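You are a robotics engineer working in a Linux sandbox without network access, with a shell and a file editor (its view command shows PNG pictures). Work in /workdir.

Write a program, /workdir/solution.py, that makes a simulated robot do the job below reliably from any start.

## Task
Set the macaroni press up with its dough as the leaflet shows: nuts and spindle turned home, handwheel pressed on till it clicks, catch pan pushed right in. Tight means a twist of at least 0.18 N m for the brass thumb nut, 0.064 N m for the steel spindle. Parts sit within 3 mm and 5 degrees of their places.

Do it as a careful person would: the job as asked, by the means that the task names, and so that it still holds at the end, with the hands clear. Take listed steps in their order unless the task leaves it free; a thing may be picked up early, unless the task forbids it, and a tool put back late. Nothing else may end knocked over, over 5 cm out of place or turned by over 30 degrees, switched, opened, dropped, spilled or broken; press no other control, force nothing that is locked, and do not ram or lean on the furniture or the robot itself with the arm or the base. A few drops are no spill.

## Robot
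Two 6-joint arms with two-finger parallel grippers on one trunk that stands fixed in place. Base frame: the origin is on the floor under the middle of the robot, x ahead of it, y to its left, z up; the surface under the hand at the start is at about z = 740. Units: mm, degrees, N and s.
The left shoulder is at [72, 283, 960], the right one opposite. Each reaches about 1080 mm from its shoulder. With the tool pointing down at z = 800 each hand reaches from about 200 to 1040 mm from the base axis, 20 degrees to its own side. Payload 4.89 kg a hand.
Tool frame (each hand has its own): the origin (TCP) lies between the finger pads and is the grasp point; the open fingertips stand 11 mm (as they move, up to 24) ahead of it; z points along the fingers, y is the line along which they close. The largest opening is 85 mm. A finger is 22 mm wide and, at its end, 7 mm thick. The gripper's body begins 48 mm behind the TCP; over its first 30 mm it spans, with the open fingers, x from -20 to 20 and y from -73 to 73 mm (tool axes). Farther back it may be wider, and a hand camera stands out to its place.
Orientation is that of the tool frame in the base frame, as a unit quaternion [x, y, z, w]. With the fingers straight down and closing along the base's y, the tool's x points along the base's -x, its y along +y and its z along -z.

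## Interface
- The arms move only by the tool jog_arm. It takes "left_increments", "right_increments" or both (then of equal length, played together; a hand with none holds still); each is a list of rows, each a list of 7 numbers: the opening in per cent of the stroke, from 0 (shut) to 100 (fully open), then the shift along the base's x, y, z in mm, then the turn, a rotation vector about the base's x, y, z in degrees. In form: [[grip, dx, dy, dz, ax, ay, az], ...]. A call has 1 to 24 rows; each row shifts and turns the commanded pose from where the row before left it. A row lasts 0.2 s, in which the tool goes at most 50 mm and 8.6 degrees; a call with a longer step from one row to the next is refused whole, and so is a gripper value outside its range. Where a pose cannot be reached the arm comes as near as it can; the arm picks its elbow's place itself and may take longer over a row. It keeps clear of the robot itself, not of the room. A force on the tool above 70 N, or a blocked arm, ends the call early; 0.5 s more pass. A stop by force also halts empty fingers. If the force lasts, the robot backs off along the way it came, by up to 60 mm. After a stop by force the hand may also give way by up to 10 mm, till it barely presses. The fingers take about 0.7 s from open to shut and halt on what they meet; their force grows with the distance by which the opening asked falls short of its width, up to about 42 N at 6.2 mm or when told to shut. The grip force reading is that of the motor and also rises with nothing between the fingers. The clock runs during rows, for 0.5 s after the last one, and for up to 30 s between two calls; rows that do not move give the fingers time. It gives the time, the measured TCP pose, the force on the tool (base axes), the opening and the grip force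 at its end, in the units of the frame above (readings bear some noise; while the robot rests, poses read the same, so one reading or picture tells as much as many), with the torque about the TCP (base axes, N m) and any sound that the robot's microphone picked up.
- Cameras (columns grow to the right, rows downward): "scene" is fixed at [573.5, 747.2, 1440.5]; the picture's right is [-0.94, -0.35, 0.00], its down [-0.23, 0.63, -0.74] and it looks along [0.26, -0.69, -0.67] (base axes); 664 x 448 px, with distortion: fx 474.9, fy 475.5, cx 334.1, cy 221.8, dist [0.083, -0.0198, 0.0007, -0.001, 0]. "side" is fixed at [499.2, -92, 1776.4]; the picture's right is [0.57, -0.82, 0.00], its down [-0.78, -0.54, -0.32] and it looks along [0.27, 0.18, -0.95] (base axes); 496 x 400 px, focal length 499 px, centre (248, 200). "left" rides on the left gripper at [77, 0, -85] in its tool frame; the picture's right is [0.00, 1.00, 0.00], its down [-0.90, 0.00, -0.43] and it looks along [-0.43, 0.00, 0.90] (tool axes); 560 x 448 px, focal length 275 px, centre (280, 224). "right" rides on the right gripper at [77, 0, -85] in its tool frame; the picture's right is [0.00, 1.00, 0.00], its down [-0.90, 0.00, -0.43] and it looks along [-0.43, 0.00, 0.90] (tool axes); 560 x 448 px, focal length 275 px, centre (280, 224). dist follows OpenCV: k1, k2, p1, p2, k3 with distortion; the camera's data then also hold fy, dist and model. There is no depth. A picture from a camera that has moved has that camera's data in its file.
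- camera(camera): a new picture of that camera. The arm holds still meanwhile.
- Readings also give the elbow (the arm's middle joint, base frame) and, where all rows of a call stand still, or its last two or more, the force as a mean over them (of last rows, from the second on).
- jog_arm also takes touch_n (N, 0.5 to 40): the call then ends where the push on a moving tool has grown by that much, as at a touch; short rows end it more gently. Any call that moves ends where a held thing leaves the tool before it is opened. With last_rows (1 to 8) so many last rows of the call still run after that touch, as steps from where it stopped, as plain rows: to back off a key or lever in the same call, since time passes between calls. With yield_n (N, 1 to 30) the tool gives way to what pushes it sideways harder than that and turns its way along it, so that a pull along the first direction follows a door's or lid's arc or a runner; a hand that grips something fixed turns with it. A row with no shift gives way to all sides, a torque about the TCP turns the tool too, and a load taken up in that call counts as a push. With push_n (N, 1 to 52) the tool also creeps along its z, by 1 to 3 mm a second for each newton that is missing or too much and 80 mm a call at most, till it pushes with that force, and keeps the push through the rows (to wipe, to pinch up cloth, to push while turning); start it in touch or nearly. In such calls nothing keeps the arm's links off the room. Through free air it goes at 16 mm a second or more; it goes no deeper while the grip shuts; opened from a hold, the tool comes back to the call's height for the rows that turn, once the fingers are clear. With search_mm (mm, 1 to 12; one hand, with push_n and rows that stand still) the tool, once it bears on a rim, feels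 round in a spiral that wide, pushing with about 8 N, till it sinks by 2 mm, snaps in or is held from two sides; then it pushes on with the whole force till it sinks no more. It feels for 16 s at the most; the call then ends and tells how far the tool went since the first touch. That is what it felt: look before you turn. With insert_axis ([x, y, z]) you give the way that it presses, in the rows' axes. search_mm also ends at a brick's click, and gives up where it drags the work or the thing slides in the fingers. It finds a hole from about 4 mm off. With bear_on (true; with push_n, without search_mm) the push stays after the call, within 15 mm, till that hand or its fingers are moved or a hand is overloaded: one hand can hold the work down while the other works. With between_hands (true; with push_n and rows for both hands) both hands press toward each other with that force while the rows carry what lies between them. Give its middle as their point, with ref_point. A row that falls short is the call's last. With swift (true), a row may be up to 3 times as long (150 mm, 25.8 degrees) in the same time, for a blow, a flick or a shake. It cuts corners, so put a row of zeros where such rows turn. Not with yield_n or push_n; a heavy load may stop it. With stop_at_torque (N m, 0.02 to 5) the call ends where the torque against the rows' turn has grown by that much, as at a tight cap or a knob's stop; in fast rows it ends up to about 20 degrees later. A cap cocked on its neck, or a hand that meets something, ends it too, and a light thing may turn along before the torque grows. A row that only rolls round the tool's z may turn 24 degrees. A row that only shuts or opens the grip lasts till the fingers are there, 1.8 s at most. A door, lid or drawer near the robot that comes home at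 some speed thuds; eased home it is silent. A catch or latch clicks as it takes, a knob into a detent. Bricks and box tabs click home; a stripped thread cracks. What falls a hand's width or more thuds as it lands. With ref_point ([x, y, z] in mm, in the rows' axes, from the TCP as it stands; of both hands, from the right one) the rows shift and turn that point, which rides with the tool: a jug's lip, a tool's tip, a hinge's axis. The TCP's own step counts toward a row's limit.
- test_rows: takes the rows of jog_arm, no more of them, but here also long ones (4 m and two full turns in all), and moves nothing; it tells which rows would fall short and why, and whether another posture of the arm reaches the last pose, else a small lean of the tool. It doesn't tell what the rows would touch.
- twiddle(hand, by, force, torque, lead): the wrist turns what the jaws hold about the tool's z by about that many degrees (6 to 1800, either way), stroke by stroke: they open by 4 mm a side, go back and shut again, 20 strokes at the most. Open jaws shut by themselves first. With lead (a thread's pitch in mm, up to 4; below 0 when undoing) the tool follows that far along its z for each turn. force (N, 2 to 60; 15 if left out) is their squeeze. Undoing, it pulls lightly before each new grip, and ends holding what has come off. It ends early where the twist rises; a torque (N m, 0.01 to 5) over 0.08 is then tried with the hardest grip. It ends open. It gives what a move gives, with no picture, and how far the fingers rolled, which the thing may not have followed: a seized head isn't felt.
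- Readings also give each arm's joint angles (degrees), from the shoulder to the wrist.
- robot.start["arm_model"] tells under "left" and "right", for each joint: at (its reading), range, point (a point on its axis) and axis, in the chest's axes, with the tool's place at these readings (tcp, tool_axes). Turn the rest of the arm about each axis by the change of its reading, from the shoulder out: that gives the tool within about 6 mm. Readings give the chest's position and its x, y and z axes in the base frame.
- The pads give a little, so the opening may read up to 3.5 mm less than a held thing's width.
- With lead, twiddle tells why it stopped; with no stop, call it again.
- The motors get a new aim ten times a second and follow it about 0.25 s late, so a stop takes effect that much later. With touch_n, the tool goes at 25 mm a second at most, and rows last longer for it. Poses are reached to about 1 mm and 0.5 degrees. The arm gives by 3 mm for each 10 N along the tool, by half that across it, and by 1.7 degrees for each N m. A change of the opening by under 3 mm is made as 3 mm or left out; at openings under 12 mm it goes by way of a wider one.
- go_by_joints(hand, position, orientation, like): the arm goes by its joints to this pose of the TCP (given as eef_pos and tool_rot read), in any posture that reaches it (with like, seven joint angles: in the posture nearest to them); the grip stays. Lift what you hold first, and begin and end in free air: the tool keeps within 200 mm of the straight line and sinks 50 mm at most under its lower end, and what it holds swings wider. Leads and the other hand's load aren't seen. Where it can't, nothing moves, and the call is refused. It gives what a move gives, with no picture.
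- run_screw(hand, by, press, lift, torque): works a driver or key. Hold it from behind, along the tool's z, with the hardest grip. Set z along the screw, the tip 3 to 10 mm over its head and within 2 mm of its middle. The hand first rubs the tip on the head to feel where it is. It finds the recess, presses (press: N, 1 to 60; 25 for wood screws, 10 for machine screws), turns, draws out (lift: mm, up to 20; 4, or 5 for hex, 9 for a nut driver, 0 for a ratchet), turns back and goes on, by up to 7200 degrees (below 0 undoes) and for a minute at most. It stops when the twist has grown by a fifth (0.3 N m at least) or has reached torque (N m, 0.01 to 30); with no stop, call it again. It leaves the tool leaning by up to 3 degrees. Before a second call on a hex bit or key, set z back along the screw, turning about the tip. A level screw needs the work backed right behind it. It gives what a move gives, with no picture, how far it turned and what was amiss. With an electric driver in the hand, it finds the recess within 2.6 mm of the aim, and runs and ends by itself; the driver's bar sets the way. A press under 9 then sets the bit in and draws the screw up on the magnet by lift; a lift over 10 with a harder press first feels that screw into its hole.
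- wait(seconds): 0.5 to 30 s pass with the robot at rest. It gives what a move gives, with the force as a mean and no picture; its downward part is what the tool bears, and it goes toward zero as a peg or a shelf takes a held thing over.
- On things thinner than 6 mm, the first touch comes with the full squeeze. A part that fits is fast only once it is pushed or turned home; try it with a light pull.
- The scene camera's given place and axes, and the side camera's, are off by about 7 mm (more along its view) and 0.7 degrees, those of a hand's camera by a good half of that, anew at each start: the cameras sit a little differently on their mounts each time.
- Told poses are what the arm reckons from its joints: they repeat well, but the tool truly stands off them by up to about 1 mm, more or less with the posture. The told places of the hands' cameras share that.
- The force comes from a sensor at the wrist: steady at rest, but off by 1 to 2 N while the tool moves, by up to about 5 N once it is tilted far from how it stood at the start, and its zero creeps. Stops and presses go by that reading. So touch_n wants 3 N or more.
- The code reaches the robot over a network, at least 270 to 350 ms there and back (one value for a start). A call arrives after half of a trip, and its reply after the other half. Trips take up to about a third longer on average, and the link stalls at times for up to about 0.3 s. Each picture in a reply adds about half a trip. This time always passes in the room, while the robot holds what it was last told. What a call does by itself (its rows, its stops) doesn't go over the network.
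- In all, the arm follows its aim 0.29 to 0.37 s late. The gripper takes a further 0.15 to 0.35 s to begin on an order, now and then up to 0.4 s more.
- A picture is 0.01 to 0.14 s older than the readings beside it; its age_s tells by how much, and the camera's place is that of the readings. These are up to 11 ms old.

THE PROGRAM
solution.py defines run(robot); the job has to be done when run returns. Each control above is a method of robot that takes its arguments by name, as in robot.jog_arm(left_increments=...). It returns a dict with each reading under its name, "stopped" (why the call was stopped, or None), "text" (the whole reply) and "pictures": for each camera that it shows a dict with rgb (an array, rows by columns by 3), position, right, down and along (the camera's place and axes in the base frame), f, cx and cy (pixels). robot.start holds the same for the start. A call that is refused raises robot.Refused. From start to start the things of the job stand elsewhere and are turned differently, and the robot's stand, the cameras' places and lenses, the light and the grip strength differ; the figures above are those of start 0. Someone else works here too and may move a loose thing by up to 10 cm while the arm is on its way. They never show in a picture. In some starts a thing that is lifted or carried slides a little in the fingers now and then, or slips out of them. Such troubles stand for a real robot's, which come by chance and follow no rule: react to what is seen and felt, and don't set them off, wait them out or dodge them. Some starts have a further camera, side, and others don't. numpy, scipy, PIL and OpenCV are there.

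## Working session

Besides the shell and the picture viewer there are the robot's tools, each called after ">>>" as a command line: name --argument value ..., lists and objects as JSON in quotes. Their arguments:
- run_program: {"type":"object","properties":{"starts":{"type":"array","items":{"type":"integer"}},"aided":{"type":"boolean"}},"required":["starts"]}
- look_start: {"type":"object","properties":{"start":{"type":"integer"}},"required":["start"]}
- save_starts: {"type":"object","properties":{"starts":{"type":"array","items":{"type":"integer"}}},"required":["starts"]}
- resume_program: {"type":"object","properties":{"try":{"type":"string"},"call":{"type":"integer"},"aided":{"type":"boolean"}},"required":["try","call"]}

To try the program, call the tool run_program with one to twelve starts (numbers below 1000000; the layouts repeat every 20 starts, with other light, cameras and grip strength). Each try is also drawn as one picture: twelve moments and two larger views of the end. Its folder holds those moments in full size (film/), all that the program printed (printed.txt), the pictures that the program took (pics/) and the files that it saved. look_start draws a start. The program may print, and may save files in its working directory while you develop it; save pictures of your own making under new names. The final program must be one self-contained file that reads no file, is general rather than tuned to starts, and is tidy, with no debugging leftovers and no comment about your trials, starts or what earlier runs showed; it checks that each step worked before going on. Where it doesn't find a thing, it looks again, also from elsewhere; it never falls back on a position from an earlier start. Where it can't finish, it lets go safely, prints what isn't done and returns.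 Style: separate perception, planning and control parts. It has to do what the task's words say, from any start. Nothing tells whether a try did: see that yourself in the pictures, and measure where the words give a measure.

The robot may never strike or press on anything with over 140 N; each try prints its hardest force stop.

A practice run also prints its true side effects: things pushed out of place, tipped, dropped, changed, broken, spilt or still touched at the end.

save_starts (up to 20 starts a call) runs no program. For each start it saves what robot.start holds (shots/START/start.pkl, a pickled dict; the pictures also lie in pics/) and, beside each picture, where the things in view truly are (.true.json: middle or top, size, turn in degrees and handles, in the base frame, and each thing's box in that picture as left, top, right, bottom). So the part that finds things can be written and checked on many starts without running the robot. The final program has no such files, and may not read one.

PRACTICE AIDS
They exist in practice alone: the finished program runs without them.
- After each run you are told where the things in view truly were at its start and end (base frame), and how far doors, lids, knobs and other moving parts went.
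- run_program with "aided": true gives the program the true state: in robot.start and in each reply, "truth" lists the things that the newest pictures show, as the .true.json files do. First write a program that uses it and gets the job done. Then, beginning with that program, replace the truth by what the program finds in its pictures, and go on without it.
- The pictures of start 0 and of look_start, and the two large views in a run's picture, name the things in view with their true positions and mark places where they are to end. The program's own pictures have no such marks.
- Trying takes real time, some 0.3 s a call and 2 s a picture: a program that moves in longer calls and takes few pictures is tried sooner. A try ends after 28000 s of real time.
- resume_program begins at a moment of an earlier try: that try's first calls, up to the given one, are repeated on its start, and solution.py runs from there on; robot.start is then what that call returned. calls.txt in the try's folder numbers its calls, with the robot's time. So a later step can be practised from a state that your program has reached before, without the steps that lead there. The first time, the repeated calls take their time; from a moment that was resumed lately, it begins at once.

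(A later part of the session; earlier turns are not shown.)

>>> run_program --starts '[101,103,104,107,108,110,113,117,118,119]' --aided true

```text
start 101: the program ran to its end; ended at 1237 s after 526 calls; force stops 0; side effects: none; picture: runs/026_start101/film.png
truly, at the start (base frame, mm): red press stand middle [593.0, -23.0, 837.0], turned -7.0 degrees; brass macaroni die middle [491.0, 165.0, 757.0], turned 83.0 degrees; steel barrel middle [668.0, 176.0, 786.0], turned -95.0 degrees; pasta dough middle [494.0, 260.0, 776.0], turned 179.0 degrees; white plunger middle [586.0, 184.0, 763.0], turned -95.0 degrees; red press bridge middle [501.0, -274.0, 756.0], turned -78.0 degrees; steel catch pan middle [637.0, 291.0, 759.0], turned 49.0 degrees; brass thumb nut middle [551.0, -159.0, 752.0], turned -114.0 degrees; brass thumb nut middle [552.0, -280.0, 757.0], turned 72.0 degrees; steel spindle middle [679.0, -293.0, 792.0], turned -78.0 degrees; black handwheel middle [669.0, -216.0, 762.0], turned 43.0 degrees; dough board middle [588.0, 229.0, 744.0], turned -95.0 degrees; press leaflet middle [849.0, 148.0, 873.0], turned -96.0 degrees; fittings board middle [589.0, -256.0, 759.0], turned -78.0 degrees; blue t-shirt middle [598.0, 554.0, 784.0], its own corners (two of the hem, then the upper outer ends) [[709.0, 558.0, 743.0], [595.0, 555.0, 741.0], [698.0, 625.0, 741.0], [673.0, 495.0, 741.0]], the middle of its top edge [475.0, 586.0, 743.0], 12% lying open
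truly, at the end (base frame, mm): red press stand middle [592.0, -24.0, 837.0], turned -6.0 degrees; brass macaroni die middle [594.0, -4.0, 814.0], turned 107.0 degrees; steel barrel middle [594.0, -4.0, 847.0], turned -86.0 degrees; pasta dough middle [593.0, -6.0, 849.0], turned 158.0 degrees; white plunger middle [593.0, -4.0, 891.0], turned -101.0 degrees; red press bridge middle [594.0, -4.0, 915.0], turned -7.0 degrees; steel catch pan middle [637.0, 291.0, 759.0], turned 49.0 degrees; brass thumb nut middle [658.0, -11.0, 930.0], turned -83.0 degrees; brass thumb nut middle [437.0, -282.0, 753.0], turned -3.0 degrees; steel spindle middle [663.0, -285.0, 792.0], turned -72.0 degrees; black handwheel middle [654.0, -207.0, 762.0], turned 43.0 degrees; blue t-shirt middle [598.0, 554.0, 784.0], its own corners (two of the hem, then the upper outer ends) [[709.0, 558.0, 743.0], [595.0, 555.0, 741.0], [698.0, 625.0, 741.0], [673.0, 495.0, 741.0]], the middle of its top edge [475.0, 586.0, 743.0], 12% lying open; red napkin middle [569.0, -559.0, 758.0], its own corners [[564.0, -644.0, 741.0], [482.0, -525.0, 741.0], [512.0, -513.0, 741.0], [668.0, -526.0, 741.0]], 29% lying open; fittings board middle [574.0, -247.0, 759.0], turned -78.0 degrees; dough board middle [588.0, 229.0, 744.0], turned -95.0 degrees
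nut: it does not go in
nut: stopped in row 5 (right hand): the held thing left the tool; the commanded pose is now the measured one
nut: stopped in row 4 (right hand): the held thing left the tool; the commanded pose is now the measured one
nut: the fingers met something
nut: it was moved
nut: it does not go in
nut: stopped in row 6 (right hand): the held thing left the tool; the commanded pose is now the measured one
nut: it is not where it was
nut: it slipped out
nut: stopped in row 15 (right hand): the held thing left the tool; the commanded pose is now the measured one
nut: it is not where it was
nut: the fingers missed it
press: nut: given up
Not in place: nut, spindle, handwheel, pan

start 103: the program ran to its end; ended at 1017 s after 396 calls; force stops 0; side effects: none; picture: runs/026_start103/film.png
truly, at the start (base frame, mm): red press stand middle [708.0, -25.0, 837.0], turned 31.0 degrees; brass macaroni die middle [567.0, 200.0, 756.0], turned 88.0 degrees; steel barrel middle [775.0, 165.0, 786.0], turned -90.0 degrees; pasta dough middle [610.0, 300.0, 776.0], turned -74.0 degrees; white plunger middle [692.0, 165.0, 763.0], turned -90.0 degrees; red press bridge middle [596.0, -250.0, 756.0], turned 83.0 degrees; steel catch pan middle [763.0, 309.0, 758.0], turned 75.0 degrees; brass thumb nut middle [660.0, -186.0, 757.0], turned 26.0 degrees; brass thumb nut middle [694.0, -342.0, 757.0], turned -87.0 degrees; steel spindle middle [770.0, -315.0, 792.0], turned -90.0 degrees; black handwheel middle [787.0, -252.0, 762.0], turned 105.0 degrees; dough board middle [690.0, 210.0, 744.0], turned -90.0 degrees; fittings board middle [690.0, -260.0, 759.0], turned -90.0 degrees; blue t-shirt middle [698.0, 554.0, 784.0], its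 own corners (two of the hem, then the upper outer ends) [[809.0, 558.0, 743.0], [695.0, 555.0, 741.0], [798.0, 625.0, 741.0], [773.0, 495.0, 741.0]], the middle of its top edge [575.0, 586.0, 743.0], 12% lying open; press leaflet middle [966.0, 123.0, 873.0], turned -86.0 degrees
truly, at the end (base frame, mm): red press stand middle [704.0, -21.0, 837.0], turned 31.0 degrees; brass macaroni die middle [693.0, -3.0, 814.0], turned 123.0 degrees; steel barrel middle [693.0, -3.0, 847.0], turned -60.0 degrees; pasta dough middle [695.0, -3.0, 849.0], turned -78.0 degrees; white plunger middle [693.0, -3.0, 891.0], turned -90.0 degrees; red press bridge middle [693.0, -3.0, 915.0], turned -149.0 degrees; steel catch pan middle [766.0, 166.0, 759.0], turned -93.0 degrees; brass thumb nut middle [638.0, -36.0, 930.0], turned 96.0 degrees; brass thumb nut middle [749.0, 29.0, 930.0], turned 20.0 degrees; steel spindle middle [770.0, -315.0, 792.0], turned -90.0 degrees; black handwheel middle [787.0, -252.0, 762.0], turned 105.0 degrees; blue t-shirt middle [698.0, 554.0, 784.0], its own corners (two of the hem, then the upper outer ends) [[809.0, 558.0, 743.0], [695.0, 555.0, 741.0], [798.0, 625.0, 741.0], [773.0, 495.0, 741.0]], the middle of its top edge [575.0, 586.0, 743.0], 12% lying open; red napkin middle [669.0, -559.0, 758.0], its own corners [[664.0, -644.0, 741.0], [582.0, -525.0, 741.0], [612.0, -513.0, 741.0], [768.0, -526.0, 741.0]], 29% lying open; fittings board middle [690.0, -260.0, 759.0], turned -90.0 degrees; dough board middle [690.0, 210.0, 744.0], turned -90.0 degrees
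die: it does not go in
pan laid ready: stopped in row 14 (left hand): the held thing left the tool; the commanded pose is now the measured one
pan laid ready: the stand is not where it was
pan laid ready: the stand is not where it was
pan laid ready: the stand is not where it was
pan laid ready: the stand is not where it was
pan laid ready: the stand is not where it was
pan laid ready: the stand is not where it was
pan laid ready: the stand is not where it was
press: pan laid ready: given up
Not in place: spindle, handwheel, pan

start 104: the program ran to its end; ended at 1107 s after 467 calls; force stops 0; side effects: none; picture: runs/026_start104/film.png
truly, at the start (base frame, mm): red press stand middle [653.0, 44.0, 837.0], turned -97.0 degrees; brass macaroni die middle [610.0, 215.0, 757.0], turned -90.0 degrees; steel barrel middle [798.0, 233.0, 786.0], turned 90.0 degrees; pasta dough middle [655.0, 413.0, 764.0], turned -7.0 degrees; white plunger middle [692.0, 215.0, 763.0], turned -90.0 degrees; red press bridge middle [562.0, -217.0, 755.0], turned 138.0 degrees; steel catch pan middle [790.0, 372.0, 756.0], turned 180.0 degrees; brass thumb nut middle [697.0, -165.0, 757.0], turned 37.0 degrees; brass thumb nut middle [680.0, -280.0, 757.0], turned 21.0 degrees; steel spindle middle [770.0, -265.0, 792.0], turned -90.0 degrees; black handwheel middle [780.0, -117.0, 762.0], turned -173.0 degrees; fittings board middle [690.0, -210.0, 759.0], turned -90.0 degrees; dough board middle [690.0, 260.0, 744.0], turned -90.0 degrees; blue t-shirt middle [698.0, 604.0, 784.0], its own corners (two of the hem, then the upper outer ends) [[809.0, 608.0, 743.0], [695.0, 605.0, 741.0], [798.0, 675.0, 741.0], [773.0, 545.0, 741.0]], the middle of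 its top edge [575.0, 636.0, 743.0], 12% lying open; press leaflet middle [969.0, 229.0, 873.0], turned -86.0 degrees; red napkin middle [669.0, -509.0, 758.0], its own corners [[664.0, -594.0, 741.0], [582.0, -475.0, 741.0], [612.0, -463.0, 741.0], [768.0, -476.0, 741.0]], 29% lying open
truly, at the end (base frame, mm): red press stand middle [655.0, 45.0, 837.0], turned -98.0 degrees; brass macaroni die middle [675.0, 42.0, 814.0], turned -113.0 degrees; steel barrel middle [674.0, 42.0, 847.0], turned 9.0 degrees; pasta dough middle [672.0, 41.0, 849.0], turned -135.0 degrees; white plunger middle [674.0, 42.0, 891.0], turned -114.0 degrees; red press bridge middle [674.0, 42.0, 915.0], turned -98.0 degrees; steel catch pan middle [790.0, 372.0, 756.0], turned 180.0 degrees; brass thumb nut middle [665.0, -21.0, 930.0], turned 133.0 degrees; brass thumb nut middle [683.0, 106.0, 930.0], turned 151.0 degrees; steel spindle middle [674.0, 42.0, 950.0], turned -128.0 degrees; black handwheel middle [780.0, -117.0, 762.0], turned -173.0 degrees; red napkin middle [669.0, -509.0, 758.0], its own corners [[664.0, -594.0, 741.0], [582.0, -475.0, 741.0], [612.0, -463.0, 741.0], [768.0, -476.0, 741.0]], 29% lying open; blue t-shirt middle [695.0, 602.0, 781.0], its own corners (two of the hem, then the upper outer ends) [[809.0, 607.0, 742.0], [695.0, 605.0, 741.0], [791.0, 686.0, 741.0], [773.0, 545.0, 741.0]], the middle of its top edge [574.0, 636.0, 743.0], 13% lying open; dough board middle [690.0, 260.0, 744.0], turned -90.0 degrees; fittings board middle [690.0, -210.0, 759.0], turned -90.0 degrees
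die: stopped in row 10 (left hand): the held thing left the tool; the commanded pose is now the measured one
plunger: stopped in row 6 (left hand): the held thing left the tool; the commanded pose is now the measured one
spindle: it does not sit in its place
spindle: it does not sit in its place
spindle: it does not sit in its place
spindle: it is not where it was
spindle: it does not sit in its place
spindle: it is not where it was
spindle: it does not sit in its place
spindle: it is not where it was
press: spindle: given up
Not in place: spindle, handwheel, pan

start 107: the program ran to its end; ended at 992 s after 388 calls; force stops 0; side effects: none; picture: runs/026_start107/film.png
truly, at the start (base frame, mm): red press stand middle [597.0, -29.0, 837.0], turned -149.0 degrees; brass macaroni die middle [522.0, 177.0, 756.0], turned -124.0 degrees; steel barrel middle [730.0, 165.0, 786.0], turned -93.0 degrees; pasta dough middle [507.0, 311.0, 771.0], turned 2.0 degrees; white plunger middle [595.0, 261.0, 763.0], turned -93.0 degrees; red press bridge middle [544.0, -262.0, 756.0], turned -90.0 degrees; steel catch pan middle [690.0, 268.0, 759.0], turned -93.0 degrees; brass thumb nut middle [650.0, -263.0, 757.0], turned 178.0 degrees; brass thumb nut middle [603.0, -308.0, 757.0], turned -174.0 degrees; steel spindle middle [713.0, -317.0, 792.0], turned -90.0 degrees; black handwheel middle [732.0, -226.0, 762.0], turned 151.0 degrees; fittings board middle [634.0, -262.0, 759.0], turned -90.0 degrees; dough board middle [647.0, 215.0, 744.0], turned -93.0 degrees; blue t-shirt middle [648.0, 554.0, 784.0], its own corners (two of the hem, then the upper outer ends) [[759.0, 558.0, 743.0], [645.0, 555.0, 741.0], [748.0, 625.0, 741.0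], [723.0, 495.0, 741.0]], the middle of its top edge [525.0, 586.0, 743.0], 12% lying open; press leaflet middle [912.0, 142.0, 873.0], turned -86.0 degrees
truly, at the end (base frame, mm): red press stand middle [597.0, -29.0, 837.0], turned -149.0 degrees; brass macaroni die middle [607.0, -46.0, 814.0], turned -83.0 degrees; steel barrel middle [607.0, -46.0, 847.0], turned -63.0 degrees; pasta dough middle [606.0, -47.0, 849.0], turned 16.0 degrees; white plunger middle [607.0, -46.0, 891.0], turned -118.0 degrees; red press bridge middle [607.0, -46.0, 915.0], turned -149.0 degrees; steel catch pan middle [598.0, -31.0, 764.0], turned -149.0 degrees; brass thumb nut middle [552.0, -78.0, 930.0], turned -43.0 degrees; brass thumb nut middle [662.0, -13.0, 930.0], turned -51.0 degrees; steel spindle middle [607.0, -46.0, 950.0], turned -111.0 degrees; black handwheel middle [607.0, -46.0, 995.0], turned -175.0 degrees; blue t-shirt middle [648.0, 554.0, 784.0], its own corners (two of the hem, then the upper outer ends) [[759.0, 558.0, 743.0], [645.0, 555.0, 741.0], [748.0, 625.0, 741.0], [723.0, 495.0, 741.0]], the middle of its top edge [525.0, 586.0, 743.0], 12% lying open; red napkin middle [619.0, -559.0, 758.0], its own corners [[614.0, -644.0, 741.0], [532.0, -525.0, 741.0], [562.0, -513.0, 741.0], [718.0, -526.0, 741.0]], 29% lying open; fittings board middle [634.0, -262.0, 759.0], turned -90.0 degrees; dough board middle [647.0, 215.0, 744.0], turned -93.0 degrees
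plunger: stopped in row 9 (left hand): the held thing left the tool; the commanded pose is now the measured one
handwheel: it was moved

start 108: the program ran to its end; ended at 1000 s after 378 calls; force stops 0; side effects: none; picture: runs/026_start108/film.png
truly, at the start (base frame, mm): red press stand middle [702.0, 19.0, 837.0], turned 95.0 degrees; brass macaroni die middle [561.0, 186.0, 757.0], turned 73.0 degrees; steel barrel middle [740.0, 199.0, 786.0], turned 77.0 degrees; pasta dough middle [526.0, 294.0, 776.0], turned -47.0 degrees; white plunger middle [664.0, 183.0, 763.0], turned -87.0 degrees; red press bridge middle [550.0, -210.0, 756.0], turned -90.0 degrees; steel catch pan middle [680.0, 360.0, 759.0], turned 173.0 degrees; brass thumb nut middle [630.0, -132.0, 757.0], turned -10.0 degrees; brass thumb nut middle [631.0, -338.0, 748.0], turned 57.0 degrees; steel spindle middle [720.0, -265.0, 792.0], turned -90.0 degrees; black handwheel middle [704.0, -195.0, 762.0], turned 29.0 degrees; dough board middle [640.0, 260.0, 744.0], turned -90.0 degrees; fittings board middle [640.0, -210.0, 759.0], turned -90.0 degrees; blue t-shirt middle [648.0, 604.0, 784.0], its own corners (two of the hem, then the upper outer ends) [[759.0, 608.0, 743.0], [645.0, 605.0, 741.0], [748.0, 675.0, 741.0], [723.0, 545.0, 741.0]], the middle of its top edge [525.0, 636.0, 743.0], 12% lying open; press leaflet middle [910.0, 238.0, 873.0], turned -91.0 degrees; red napkin middle [619.0, -509.0, 758.0], its own corners [[614.0, -594.0, 741.0], [532.0, -475.0, 741.0], [562.0, -463.0, 741.0], [718.0, -476.0, 741.0]], 29% lying open
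truly, at the end (base frame, mm): red press stand middle [702.0, 19.0, 837.0], turned 95.0 degrees; brass macaroni die middle [681.0, 17.0, 814.0], turned 63.0 degrees; steel barrel middle [681.0, 17.0, 847.0], turned 22.0 degrees; pasta dough middle [681.0, 18.0, 849.0], turned -132.0 degrees; white plunger middle [681.0, 17.0, 891.0], turned -96.0 degrees; red press bridge middle [681.0, 18.0, 915.0], turned 95.0 degrees; steel catch pan middle [699.0, 20.0, 764.0], turned 95.0 degrees; brass thumb nut middle [688.0, -47.0, 930.0], turned 74.0 degrees; brass thumb nut middle [676.0, 81.0, 930.0], turned -144.0 degrees; steel spindle middle [681.0, 18.0, 950.0], turned -103.0 degrees; black handwheel middle [681.0, 18.0, 995.0], turned 81.0 degrees; red napkin middle [619.0, -509.0, 758.0], its own corners [[614.0, -594.0, 741.0], [532.0, -475.0, 741.0], [562.0, -463.0, 741.0], [718.0, -476.0, 741.0]], 29% lying open; blue t-shirt middle [648.0, 604.0, 784.0], its own corners (two of the hem, then the upper outer ends) [[759.0, 608.0, 743.0], [645.0, 605.0, 741.0], [748.0, 675.0, 741.0], [723.0, 545.0, 741.0]], the middle of its top edge [525.0, 636.0, 743.0], 12% lying open; dough board middle [640.0, 260.0, 744.0], turned -90.0 degrees; fittings board middle [640.0, -210.0, 759.0], turned -90.0 degrees
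pan: the fingers met something

start 110: the program ran to its end; ended at 455 s after 192 calls; force stops 0; side effects: none; picture: runs/026_start110/film.png
truly, at the start (base frame, mm): red press stand middle [632.0, -85.0, 837.0], turned -180.0 degrees; brass macaroni die middle [605.0, 199.0, 757.0], turned -30.0 degrees; steel barrel middle [729.0, 84.0, 786.0], turned -92.0 degrees; pasta dough middle [468.0, 225.0, 764.0], turned 93.0 degrees; white plunger middle [646.0, 86.0, 763.0], turned -92.0 degrees; red press bridge middle [512.0, -241.0, 755.0], turned -33.0 degrees; steel catch pan middle [728.0, 234.0, 758.0], turned 71.0 degrees; brass thumb nut middle [663.0, -309.0, 757.0], turned -134.0 degrees; brass thumb nut middle [592.0, -382.0, 757.0], turned 167.0 degrees; steel spindle middle [720.0, -365.0, 792.0], turned -90.0 degrees; black handwheel middle [754.0, -231.0, 762.0], turned -117.0 degrees; dough board middle [646.0, 131.0, 744.0], turned -92.0 degrees; fittings board middle [640.0, -310.0, 759.0], turned -90.0 degrees; red napkin middle [619.0, -608.0, 758.0], its own corners [[614.0, -693.0, 741.0], [533.0, -575.0, 741.0], [562.0, -563.0, 741.0], [719.0, -575.0, 741.0]], 29% lying open; pasta board middle [860.0, -475.0, 1430.0], turned -90.0 degrees; press leaflet middle [915.0, 123.0, 873.0], turned -91.0 degrees
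truly, at the end (base frame, mm): red press stand middle [632.0, -85.0, 837.0], turned -180.0 degrees; brass macaroni die middle [632.0, -105.0, 814.0], turned -45.0 degrees; steel barrel middle [632.0, -105.0, 847.0], turned -93.0 degrees; pasta dough middle [468.0, 225.0, 764.0], turned 93.0 degrees; white plunger middle [646.0, 86.0, 763.0], turned -92.0 degrees; red press bridge middle [512.0, -241.0, 755.0], turned -33.0 degrees; steel catch pan middle [728.0, 234.0, 758.0], turned 71.0 degrees; brass thumb nut middle [663.0, -309.0, 757.0], turned -134.0 degrees; brass thumb nut middle [592.0, -382.0, 757.0], turned 167.0 degrees; steel spindle middle [720.0, -365.0, 792.0], turned -90.0 degrees; black handwheel middle [754.0, -231.0, 762.0], turned -117.0 degrees; blue t-shirt middle [647.0, 505.0, 784.0], its own corners (two of the hem, then the upper outer ends) [[759.0, 508.0, 743.0], [645.0, 505.0, 741.0], [747.0, 576.0, 741.0], [723.0, 445.0, 741.0]], the middle of its top edge [524.0, 536.0, 743.0], 12% lying open; fittings board middle [640.0, -310.0, 759.0], turned -90.0 degrees; red napkin middle [619.0, -608.0, 758.0], its own corners [[614.0, -693.0, 741.0], [533.0, -575.0, 741.0], [562.0, -563.0, 741.0], [719.0, -575.0, 741.0]], 29% lying open
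barrel: stopped in row 6 (left hand): the held thing left the tool; the commanded pose is now the measured one
barrel: stopped in row 6 (left hand): the held thing left the tool; the commanded pose is now the measured one
dough: a pose is out of reach
dough: a pose is out of reach
dough: a pose is out of reach
dough: a pose is out of reach
dough: a pose is out of reach
dough: a pose is out of reach
dough: a pose is out of reach
dough: a pose is out of reach
press: dough: given up
Not in place: dough, plunger, bridge, nut, nut, spindle, handwheel, pan

start 113: the program ran to its end; ended at 888 s after 355 calls; force stops 0; side effects: none; picture: runs/026_start113/film.png
truly, at the start (base frame, mm): red press stand middle [621.0, 33.0, 837.0], turned -168.0 degrees; brass macaroni die middle [548.0, 230.0, 757.0], turned -92.0 degrees; steel barrel middle [740.0, 226.0, 786.0], turned -64.0 degrees; pasta dough middle [531.0, 323.0, 776.0], turned -17.0 degrees; white plunger middle [622.0, 212.0, 763.0], turned 29.0 degrees; red press bridge middle [550.0, -210.0, 756.0], turned -90.0 degrees; steel catch pan middle [667.0, 351.0, 759.0], turned -133.0 degrees; brass thumb nut middle [637.0, -181.0, 757.0], turned 2.0 degrees; brass thumb nut middle [610.0, -340.0, 748.0], turned 52.0 degrees; steel spindle middle [720.0, -265.0, 792.0], turned -90.0 degrees; black handwheel middle [689.0, -116.0, 762.0], turned 76.0 degrees; fittings board middle [640.0, -210.0, 759.0], turned -90.0 degrees; dough board middle [629.0, 272.0, 744.0], turned -92.0 degrees; blue t-shirt middle [648.0, 604.0, 784.0], its own corners (two of the hem, then the upper outer ends) [[759.0, 608.0, 743.0], [645.0, 605.0, 741.0], [748.0, 675.0, 741.0], [723.0, 545.0, 741.0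]], the middle of its top edge [525.0, 636.0, 743.0], 12% lying open; red napkin middle [619.0, -509.0, 758.0], its own corners [[614.0, -594.0, 741.0], [532.0, -475.0, 741.0], [562.0, -463.0, 741.0], [718.0, -476.0, 741.0]], 29% lying open; press leaflet middle [908.0, 208.0, 873.0], turned -93.0 degrees
truly, at the end (base frame, mm): red press stand middle [621.0, 33.0, 837.0], turned -168.0 degrees; brass macaroni die middle [625.0, 13.0, 814.0], turned -81.0 degrees; steel barrel middle [625.0, 13.0, 847.0], turned -67.0 degrees; pasta dough middle [628.0, 11.0, 849.0], turned -35.0 degrees; white plunger middle [624.0, 14.0, 891.0], turned 11.0 degrees; red press bridge middle [625.0, 13.0, 915.0], turned -168.0 degrees; steel catch pan middle [620.0, 30.0, 764.0], turned -169.0 degrees; brass thumb nut middle [687.0, 26.0, 930.0], turned 98.0 degrees; brass thumb nut middle [562.0, 0.0, 930.0], turned -175.0 degrees; steel spindle middle [625.0, 13.0, 950.0], turned -130.0 degrees; black handwheel middle [625.0, 13.0, 995.0], turned 88.0 degrees; red napkin middle [619.0, -509.0, 758.0], its own corners [[614.0, -594.0, 741.0], [532.0, -475.0, 741.0], [562.0, -463.0, 741.0], [718.0, -476.0, 741.0]], 29% lying open; blue t-shirt middle [648.0, 604.0, 784.0], its own corners (two of the hem, then the upper outer ends) [[759.0, 608.0, 743.0], [645.0, 605.0, 741.0], [748.0, 675.0, 741.0], [723.0, 545.0, 741.0]], the middle of its top edge [525.0, 636.0, 743.0], 12% lying open; dough board middle [629.0, 272.0, 744.0], turned -92.0 degrees; fittings board middle [640.0, -210.0, 759.0], turned -90.0 degrees

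start 117: the program ran to its end; ended at 1006 s after 408 calls; force stops 0; side effects: none; picture: runs/026_start117/film.png
truly, at the start (base frame, mm): red press stand middle [715.0, -30.0, 837.0], turned 12.0 degrees; brass macaroni die middle [573.0, 139.0, 757.0], turned -84.0 degrees; steel barrel middle [776.0, 157.0, 786.0], turned -91.0 degrees; pasta dough middle [603.0, 236.0, 776.0], turned -58.0 degrees; white plunger middle [693.0, 159.0, 763.0], turned -91.0 degrees; red press bridge middle [592.0, -254.0, 756.0], turned -94.0 degrees; steel catch pan middle [721.0, 304.0, 758.0], turned -7.0 degrees; brass thumb nut middle [691.0, -176.0, 757.0], turned 167.0 degrees; brass thumb nut middle [660.0, -343.0, 757.0], turned 177.0 degrees; steel spindle middle [758.0, -319.0, 792.0], turned -94.0 degrees; black handwheel middle [759.0, -259.0, 762.0], turned 79.0 degrees; dough board middle [692.0, 204.0, 744.0], turned -91.0 degrees; fittings board middle [682.0, -259.0, 759.0], turned -94.0 degrees; press leaflet middle [957.0, 129.0, 873.0], turned -89.0 degrees; blue t-shirt middle [698.0, 554.0, 784.0], its own corners (two of the hem, then the upper outer ends) [[809.0, 558.0, 743.0], [695.0, 555.0, 741.0], [798.0, 625.0, 741.0], [773.0, 495.0, 741.0]], the middle of its top edge [575.0, 586.0, 743.0], 12% lying open; sauce ramekin middle [788.0, -313.0, 1450.0], turned -90.0 degrees
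truly, at the end (base frame, mm): red press stand middle [715.0, -30.0, 837.0], turned 12.0 degrees; brass macaroni die middle [711.0, -11.0, 814.0], turned -41.0 degrees; steel barrel middle [711.0, -11.0, 847.0], turned -66.0 degrees; pasta dough middle [711.0, -9.0, 849.0], turned -76.0 degrees; white plunger middle [711.0, -11.0, 891.0], turned -94.0 degrees; red press bridge middle [711.0, -11.0, 915.0], turned 12.0 degrees; steel catch pan middle [715.0, -27.0, 764.0], turned 12.0 degrees; brass thumb nut middle [648.0, -24.0, 930.0], turned -81.0 degrees; brass thumb nut middle [773.0, 3.0, 930.0], turned -65.0 degrees; steel spindle middle [711.0, -11.0, 950.0], turned -125.0 degrees; black handwheel middle [711.0, -11.0, 996.0], turned 46.0 degrees; blue t-shirt middle [698.0, 554.0, 784.0], its own corners (two of the hem, then the upper outer ends) [[809.0, 558.0, 743.0], [695.0, 555.0, 741.0], [798.0, 625.0, 741.0], [773.0, 495.0, 741.0]], the middle of its top edge [575.0, 586.0, 743.0], 12% lying open; red napkin middle [669.0, -559.0, 758.0], its own corners [[664.0, -644.0, 741.0], [582.0, -525.0, 741.0], [612.0, -513.0, 741.0], [768.0, -526.0, 741.0]], 29% lying open; fittings board middle [682.0, -259.0, 759.0], turned -94.0 degrees
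barrel: stopped in row 4 (left hand): the held thing left the tool; the commanded pose is now the measured one
barrel: stopped in row 6 (left hand): the held thing left the tool; the commanded pose is now the measured one

start 118: the program ran to its end; ended at 1182 s after 457 calls; force stops 0; side effects: none; picture: runs/026_start118/film.png
truly, at the start (base frame, mm): red press stand middle [767.0, 15.0, 837.0], turned 13.0 degrees; brass macaroni die middle [631.0, 233.0, 757.0], turned -89.0 degrees; steel barrel middle [859.0, 157.0, 782.0], turned -2.0 degrees; pasta dough middle [632.0, 334.0, 776.0], turned -38.0 degrees; white plunger middle [706.0, 181.0, 763.0], turned -88.0 degrees; red press bridge middle [673.0, -217.0, 756.0], turned -85.0 degrees; steel catch pan middle [795.0, 279.0, 759.0], turned 52.0 degrees; brass thumb nut middle [769.0, -214.0, 757.0], turned 89.0 degrees; brass thumb nut middle [708.0, -337.0, 748.0], turned 86.0 degrees; steel spindle middle [821.0, -251.0, 792.0], turned -86.0 degrees; black handwheel middle [808.0, -152.0, 762.0], turned -86.0 degrees; fittings board middle [737.0, -202.0, 759.0], turned -86.0 degrees; red napkin middle [719.0, -509.0, 758.0], its own corners [[714.0, -594.0, 741.0], [632.0, -475.0, 741.0], [662.0, -463.0, 741.0], [818.0, -476.0, 741.0]], 29% lying open; dough board middle [740.0, 260.0, 744.0], turned -90.0 degrees
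truly, at the end (base frame, mm): red press stand middle [767.0, 16.0, 837.0], turned 13.0 degrees; brass macaroni die middle [762.0, 35.0, 814.0], turned -32.0 degrees; steel barrel middle [763.0, 35.0, 847.0], turned -21.0 degrees; pasta dough middle [764.0, 34.0, 849.0], turned 22.0 degrees; white plunger middle [763.0, 34.0, 891.0], turned -91.0 degrees; red press bridge middle [763.0, 35.0, 915.0], turned -168.0 degrees; steel catch pan middle [767.0, 18.0, 764.0], turned 11.0 degrees; brass thumb nut middle [825.0, 49.0, 930.0], turned -128.0 degrees; brass thumb nut middle [700.0, 21.0, 930.0], turned -122.0 degrees; steel spindle middle [763.0, 35.0, 950.0], turned -128.0 degrees; black handwheel middle [763.0, 35.0, 995.0], turned -73.0 degrees; red napkin middle [719.0, -509.0, 758.0], its own corners [[714.0, -594.0, 741.0], [632.0, -475.0, 741.0], [662.0, -463.0, 741.0], [818.0, -476.0, 741.0]], 29% lying open; blue t-shirt middle [748.0, 604.0, 784.0], its own corners (two of the hem, then the upper outer ends) [[859.0, 608.0, 743.0], [745.0, 605.0, 741.0], [848.0, 675.0, 741.0], [823.0, 545.0, 741.0]], the middle of its top edge [625.0, 636.0, 743.0], 12% lying open
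nut: it was moved
nut: it is not where it was

start 119: the program ran to its end; ended at 914 s after 369 calls; force stops 0; side effects: none; picture: runs/026_start119/film.png
truly, at the start (base frame, mm): red press stand middle [780.0, -85.0, 837.0], turned -87.0 degrees; brass macaroni die middle [657.0, 71.0, 757.0], turned 96.0 degrees; steel barrel middle [848.0, 124.0, 786.0], turned -69.0 degrees; pasta dough middle [612.0, 217.0, 776.0], turned 67.0 degrees; white plunger middle [733.0, 116.0, 763.0], turned -89.0 degrees; red press bridge middle [610.0, -310.0, 755.0], turned 123.0 degrees; steel catch pan middle [786.0, 215.0, 759.0], turned -89.0 degrees; brass thumb nut middle [742.0, -317.0, 757.0], turned -145.0 degrees; brass thumb nut middle [689.0, -440.0, 748.0], turned 117.0 degrees; steel spindle middle [820.0, -365.0, 792.0], turned -90.0 degrees; black handwheel middle [805.0, -298.0, 762.0], turned 85.0 degrees; dough board middle [730.0, 161.0, 744.0], turned -89.0 degrees; blue t-shirt middle [748.0, 504.0, 784.0], its own corners (two of the hem, then the upper outer ends) [[859.0, 508.0, 743.0], [745.0, 505.0, 741.0], [848.0, 575.0, 741.0], [823.0, 445.0, 741.0]], the middle of its top edge [625.0, 536.0, 743.0], 12% lying open; fittings board middle [740.0, -310.0, 759.0], turned -90.0 degrees; red napkin middle [719.0, -609.0, 758.0], its own corners [[714.0, -694.0, 741.0], [632.0, -575.0, 741.0], [662.0, -563.0, 741.0], [818.0, -576.0, 741.0]], 29% lying open; press leaflet middle [1015.0, 107.0, 873.0], turned -90.0 degrees
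truly, at the end (base frame, mm): red press stand middle [780.0, -86.0, 837.0], turned -87.0 degrees; brass macaroni die middle [800.0, -85.0, 814.0], turned 100.0 degrees; steel barrel middle [800.0, -84.0, 847.0], turned -126.0 degrees; pasta dough middle [799.0, -84.0, 849.0], turned 72.0 degrees; white plunger middle [799.0, -84.0, 891.0], turned -71.0 degrees; red press bridge middle [799.0, -84.0, 915.0], turned -87.0 degrees; steel catch pan middle [783.0, -85.0, 764.0], turned -87.0 degrees; brass thumb nut middle [796.0, -21.0, 930.0], turned -37.0 degrees; brass thumb nut middle [803.0, -148.0, 930.0], turned -148.0 degrees; steel spindle middle [799.0, -84.0, 950.0], turned -104.0 degrees; black handwheel middle [799.0, -84.0, 996.0], turned 133.0 degrees; blue t-shirt middle [748.0, 504.0, 784.0], its own corners (two of the hem, then the upper outer ends) [[859.0, 508.0, 743.0], [745.0, 505.0, 741.0], [848.0, 575.0, 741.0], [823.0, 445.0, 741.0]], the middle of its top edge [625.0, 536.0, 743.0], 12% lying open; fittings board middle [740.0, -310.0, 759.0], turned -90.0 degrees; red napkin middle [719.0, -609.0, 758.0], its own corners [[714.0, -694.0, 741.0], [632.0, -575.0, 741.0], [662.0, -563.0, 741.0], [818.0, -576.0, 741.0]], 29% lying open
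```

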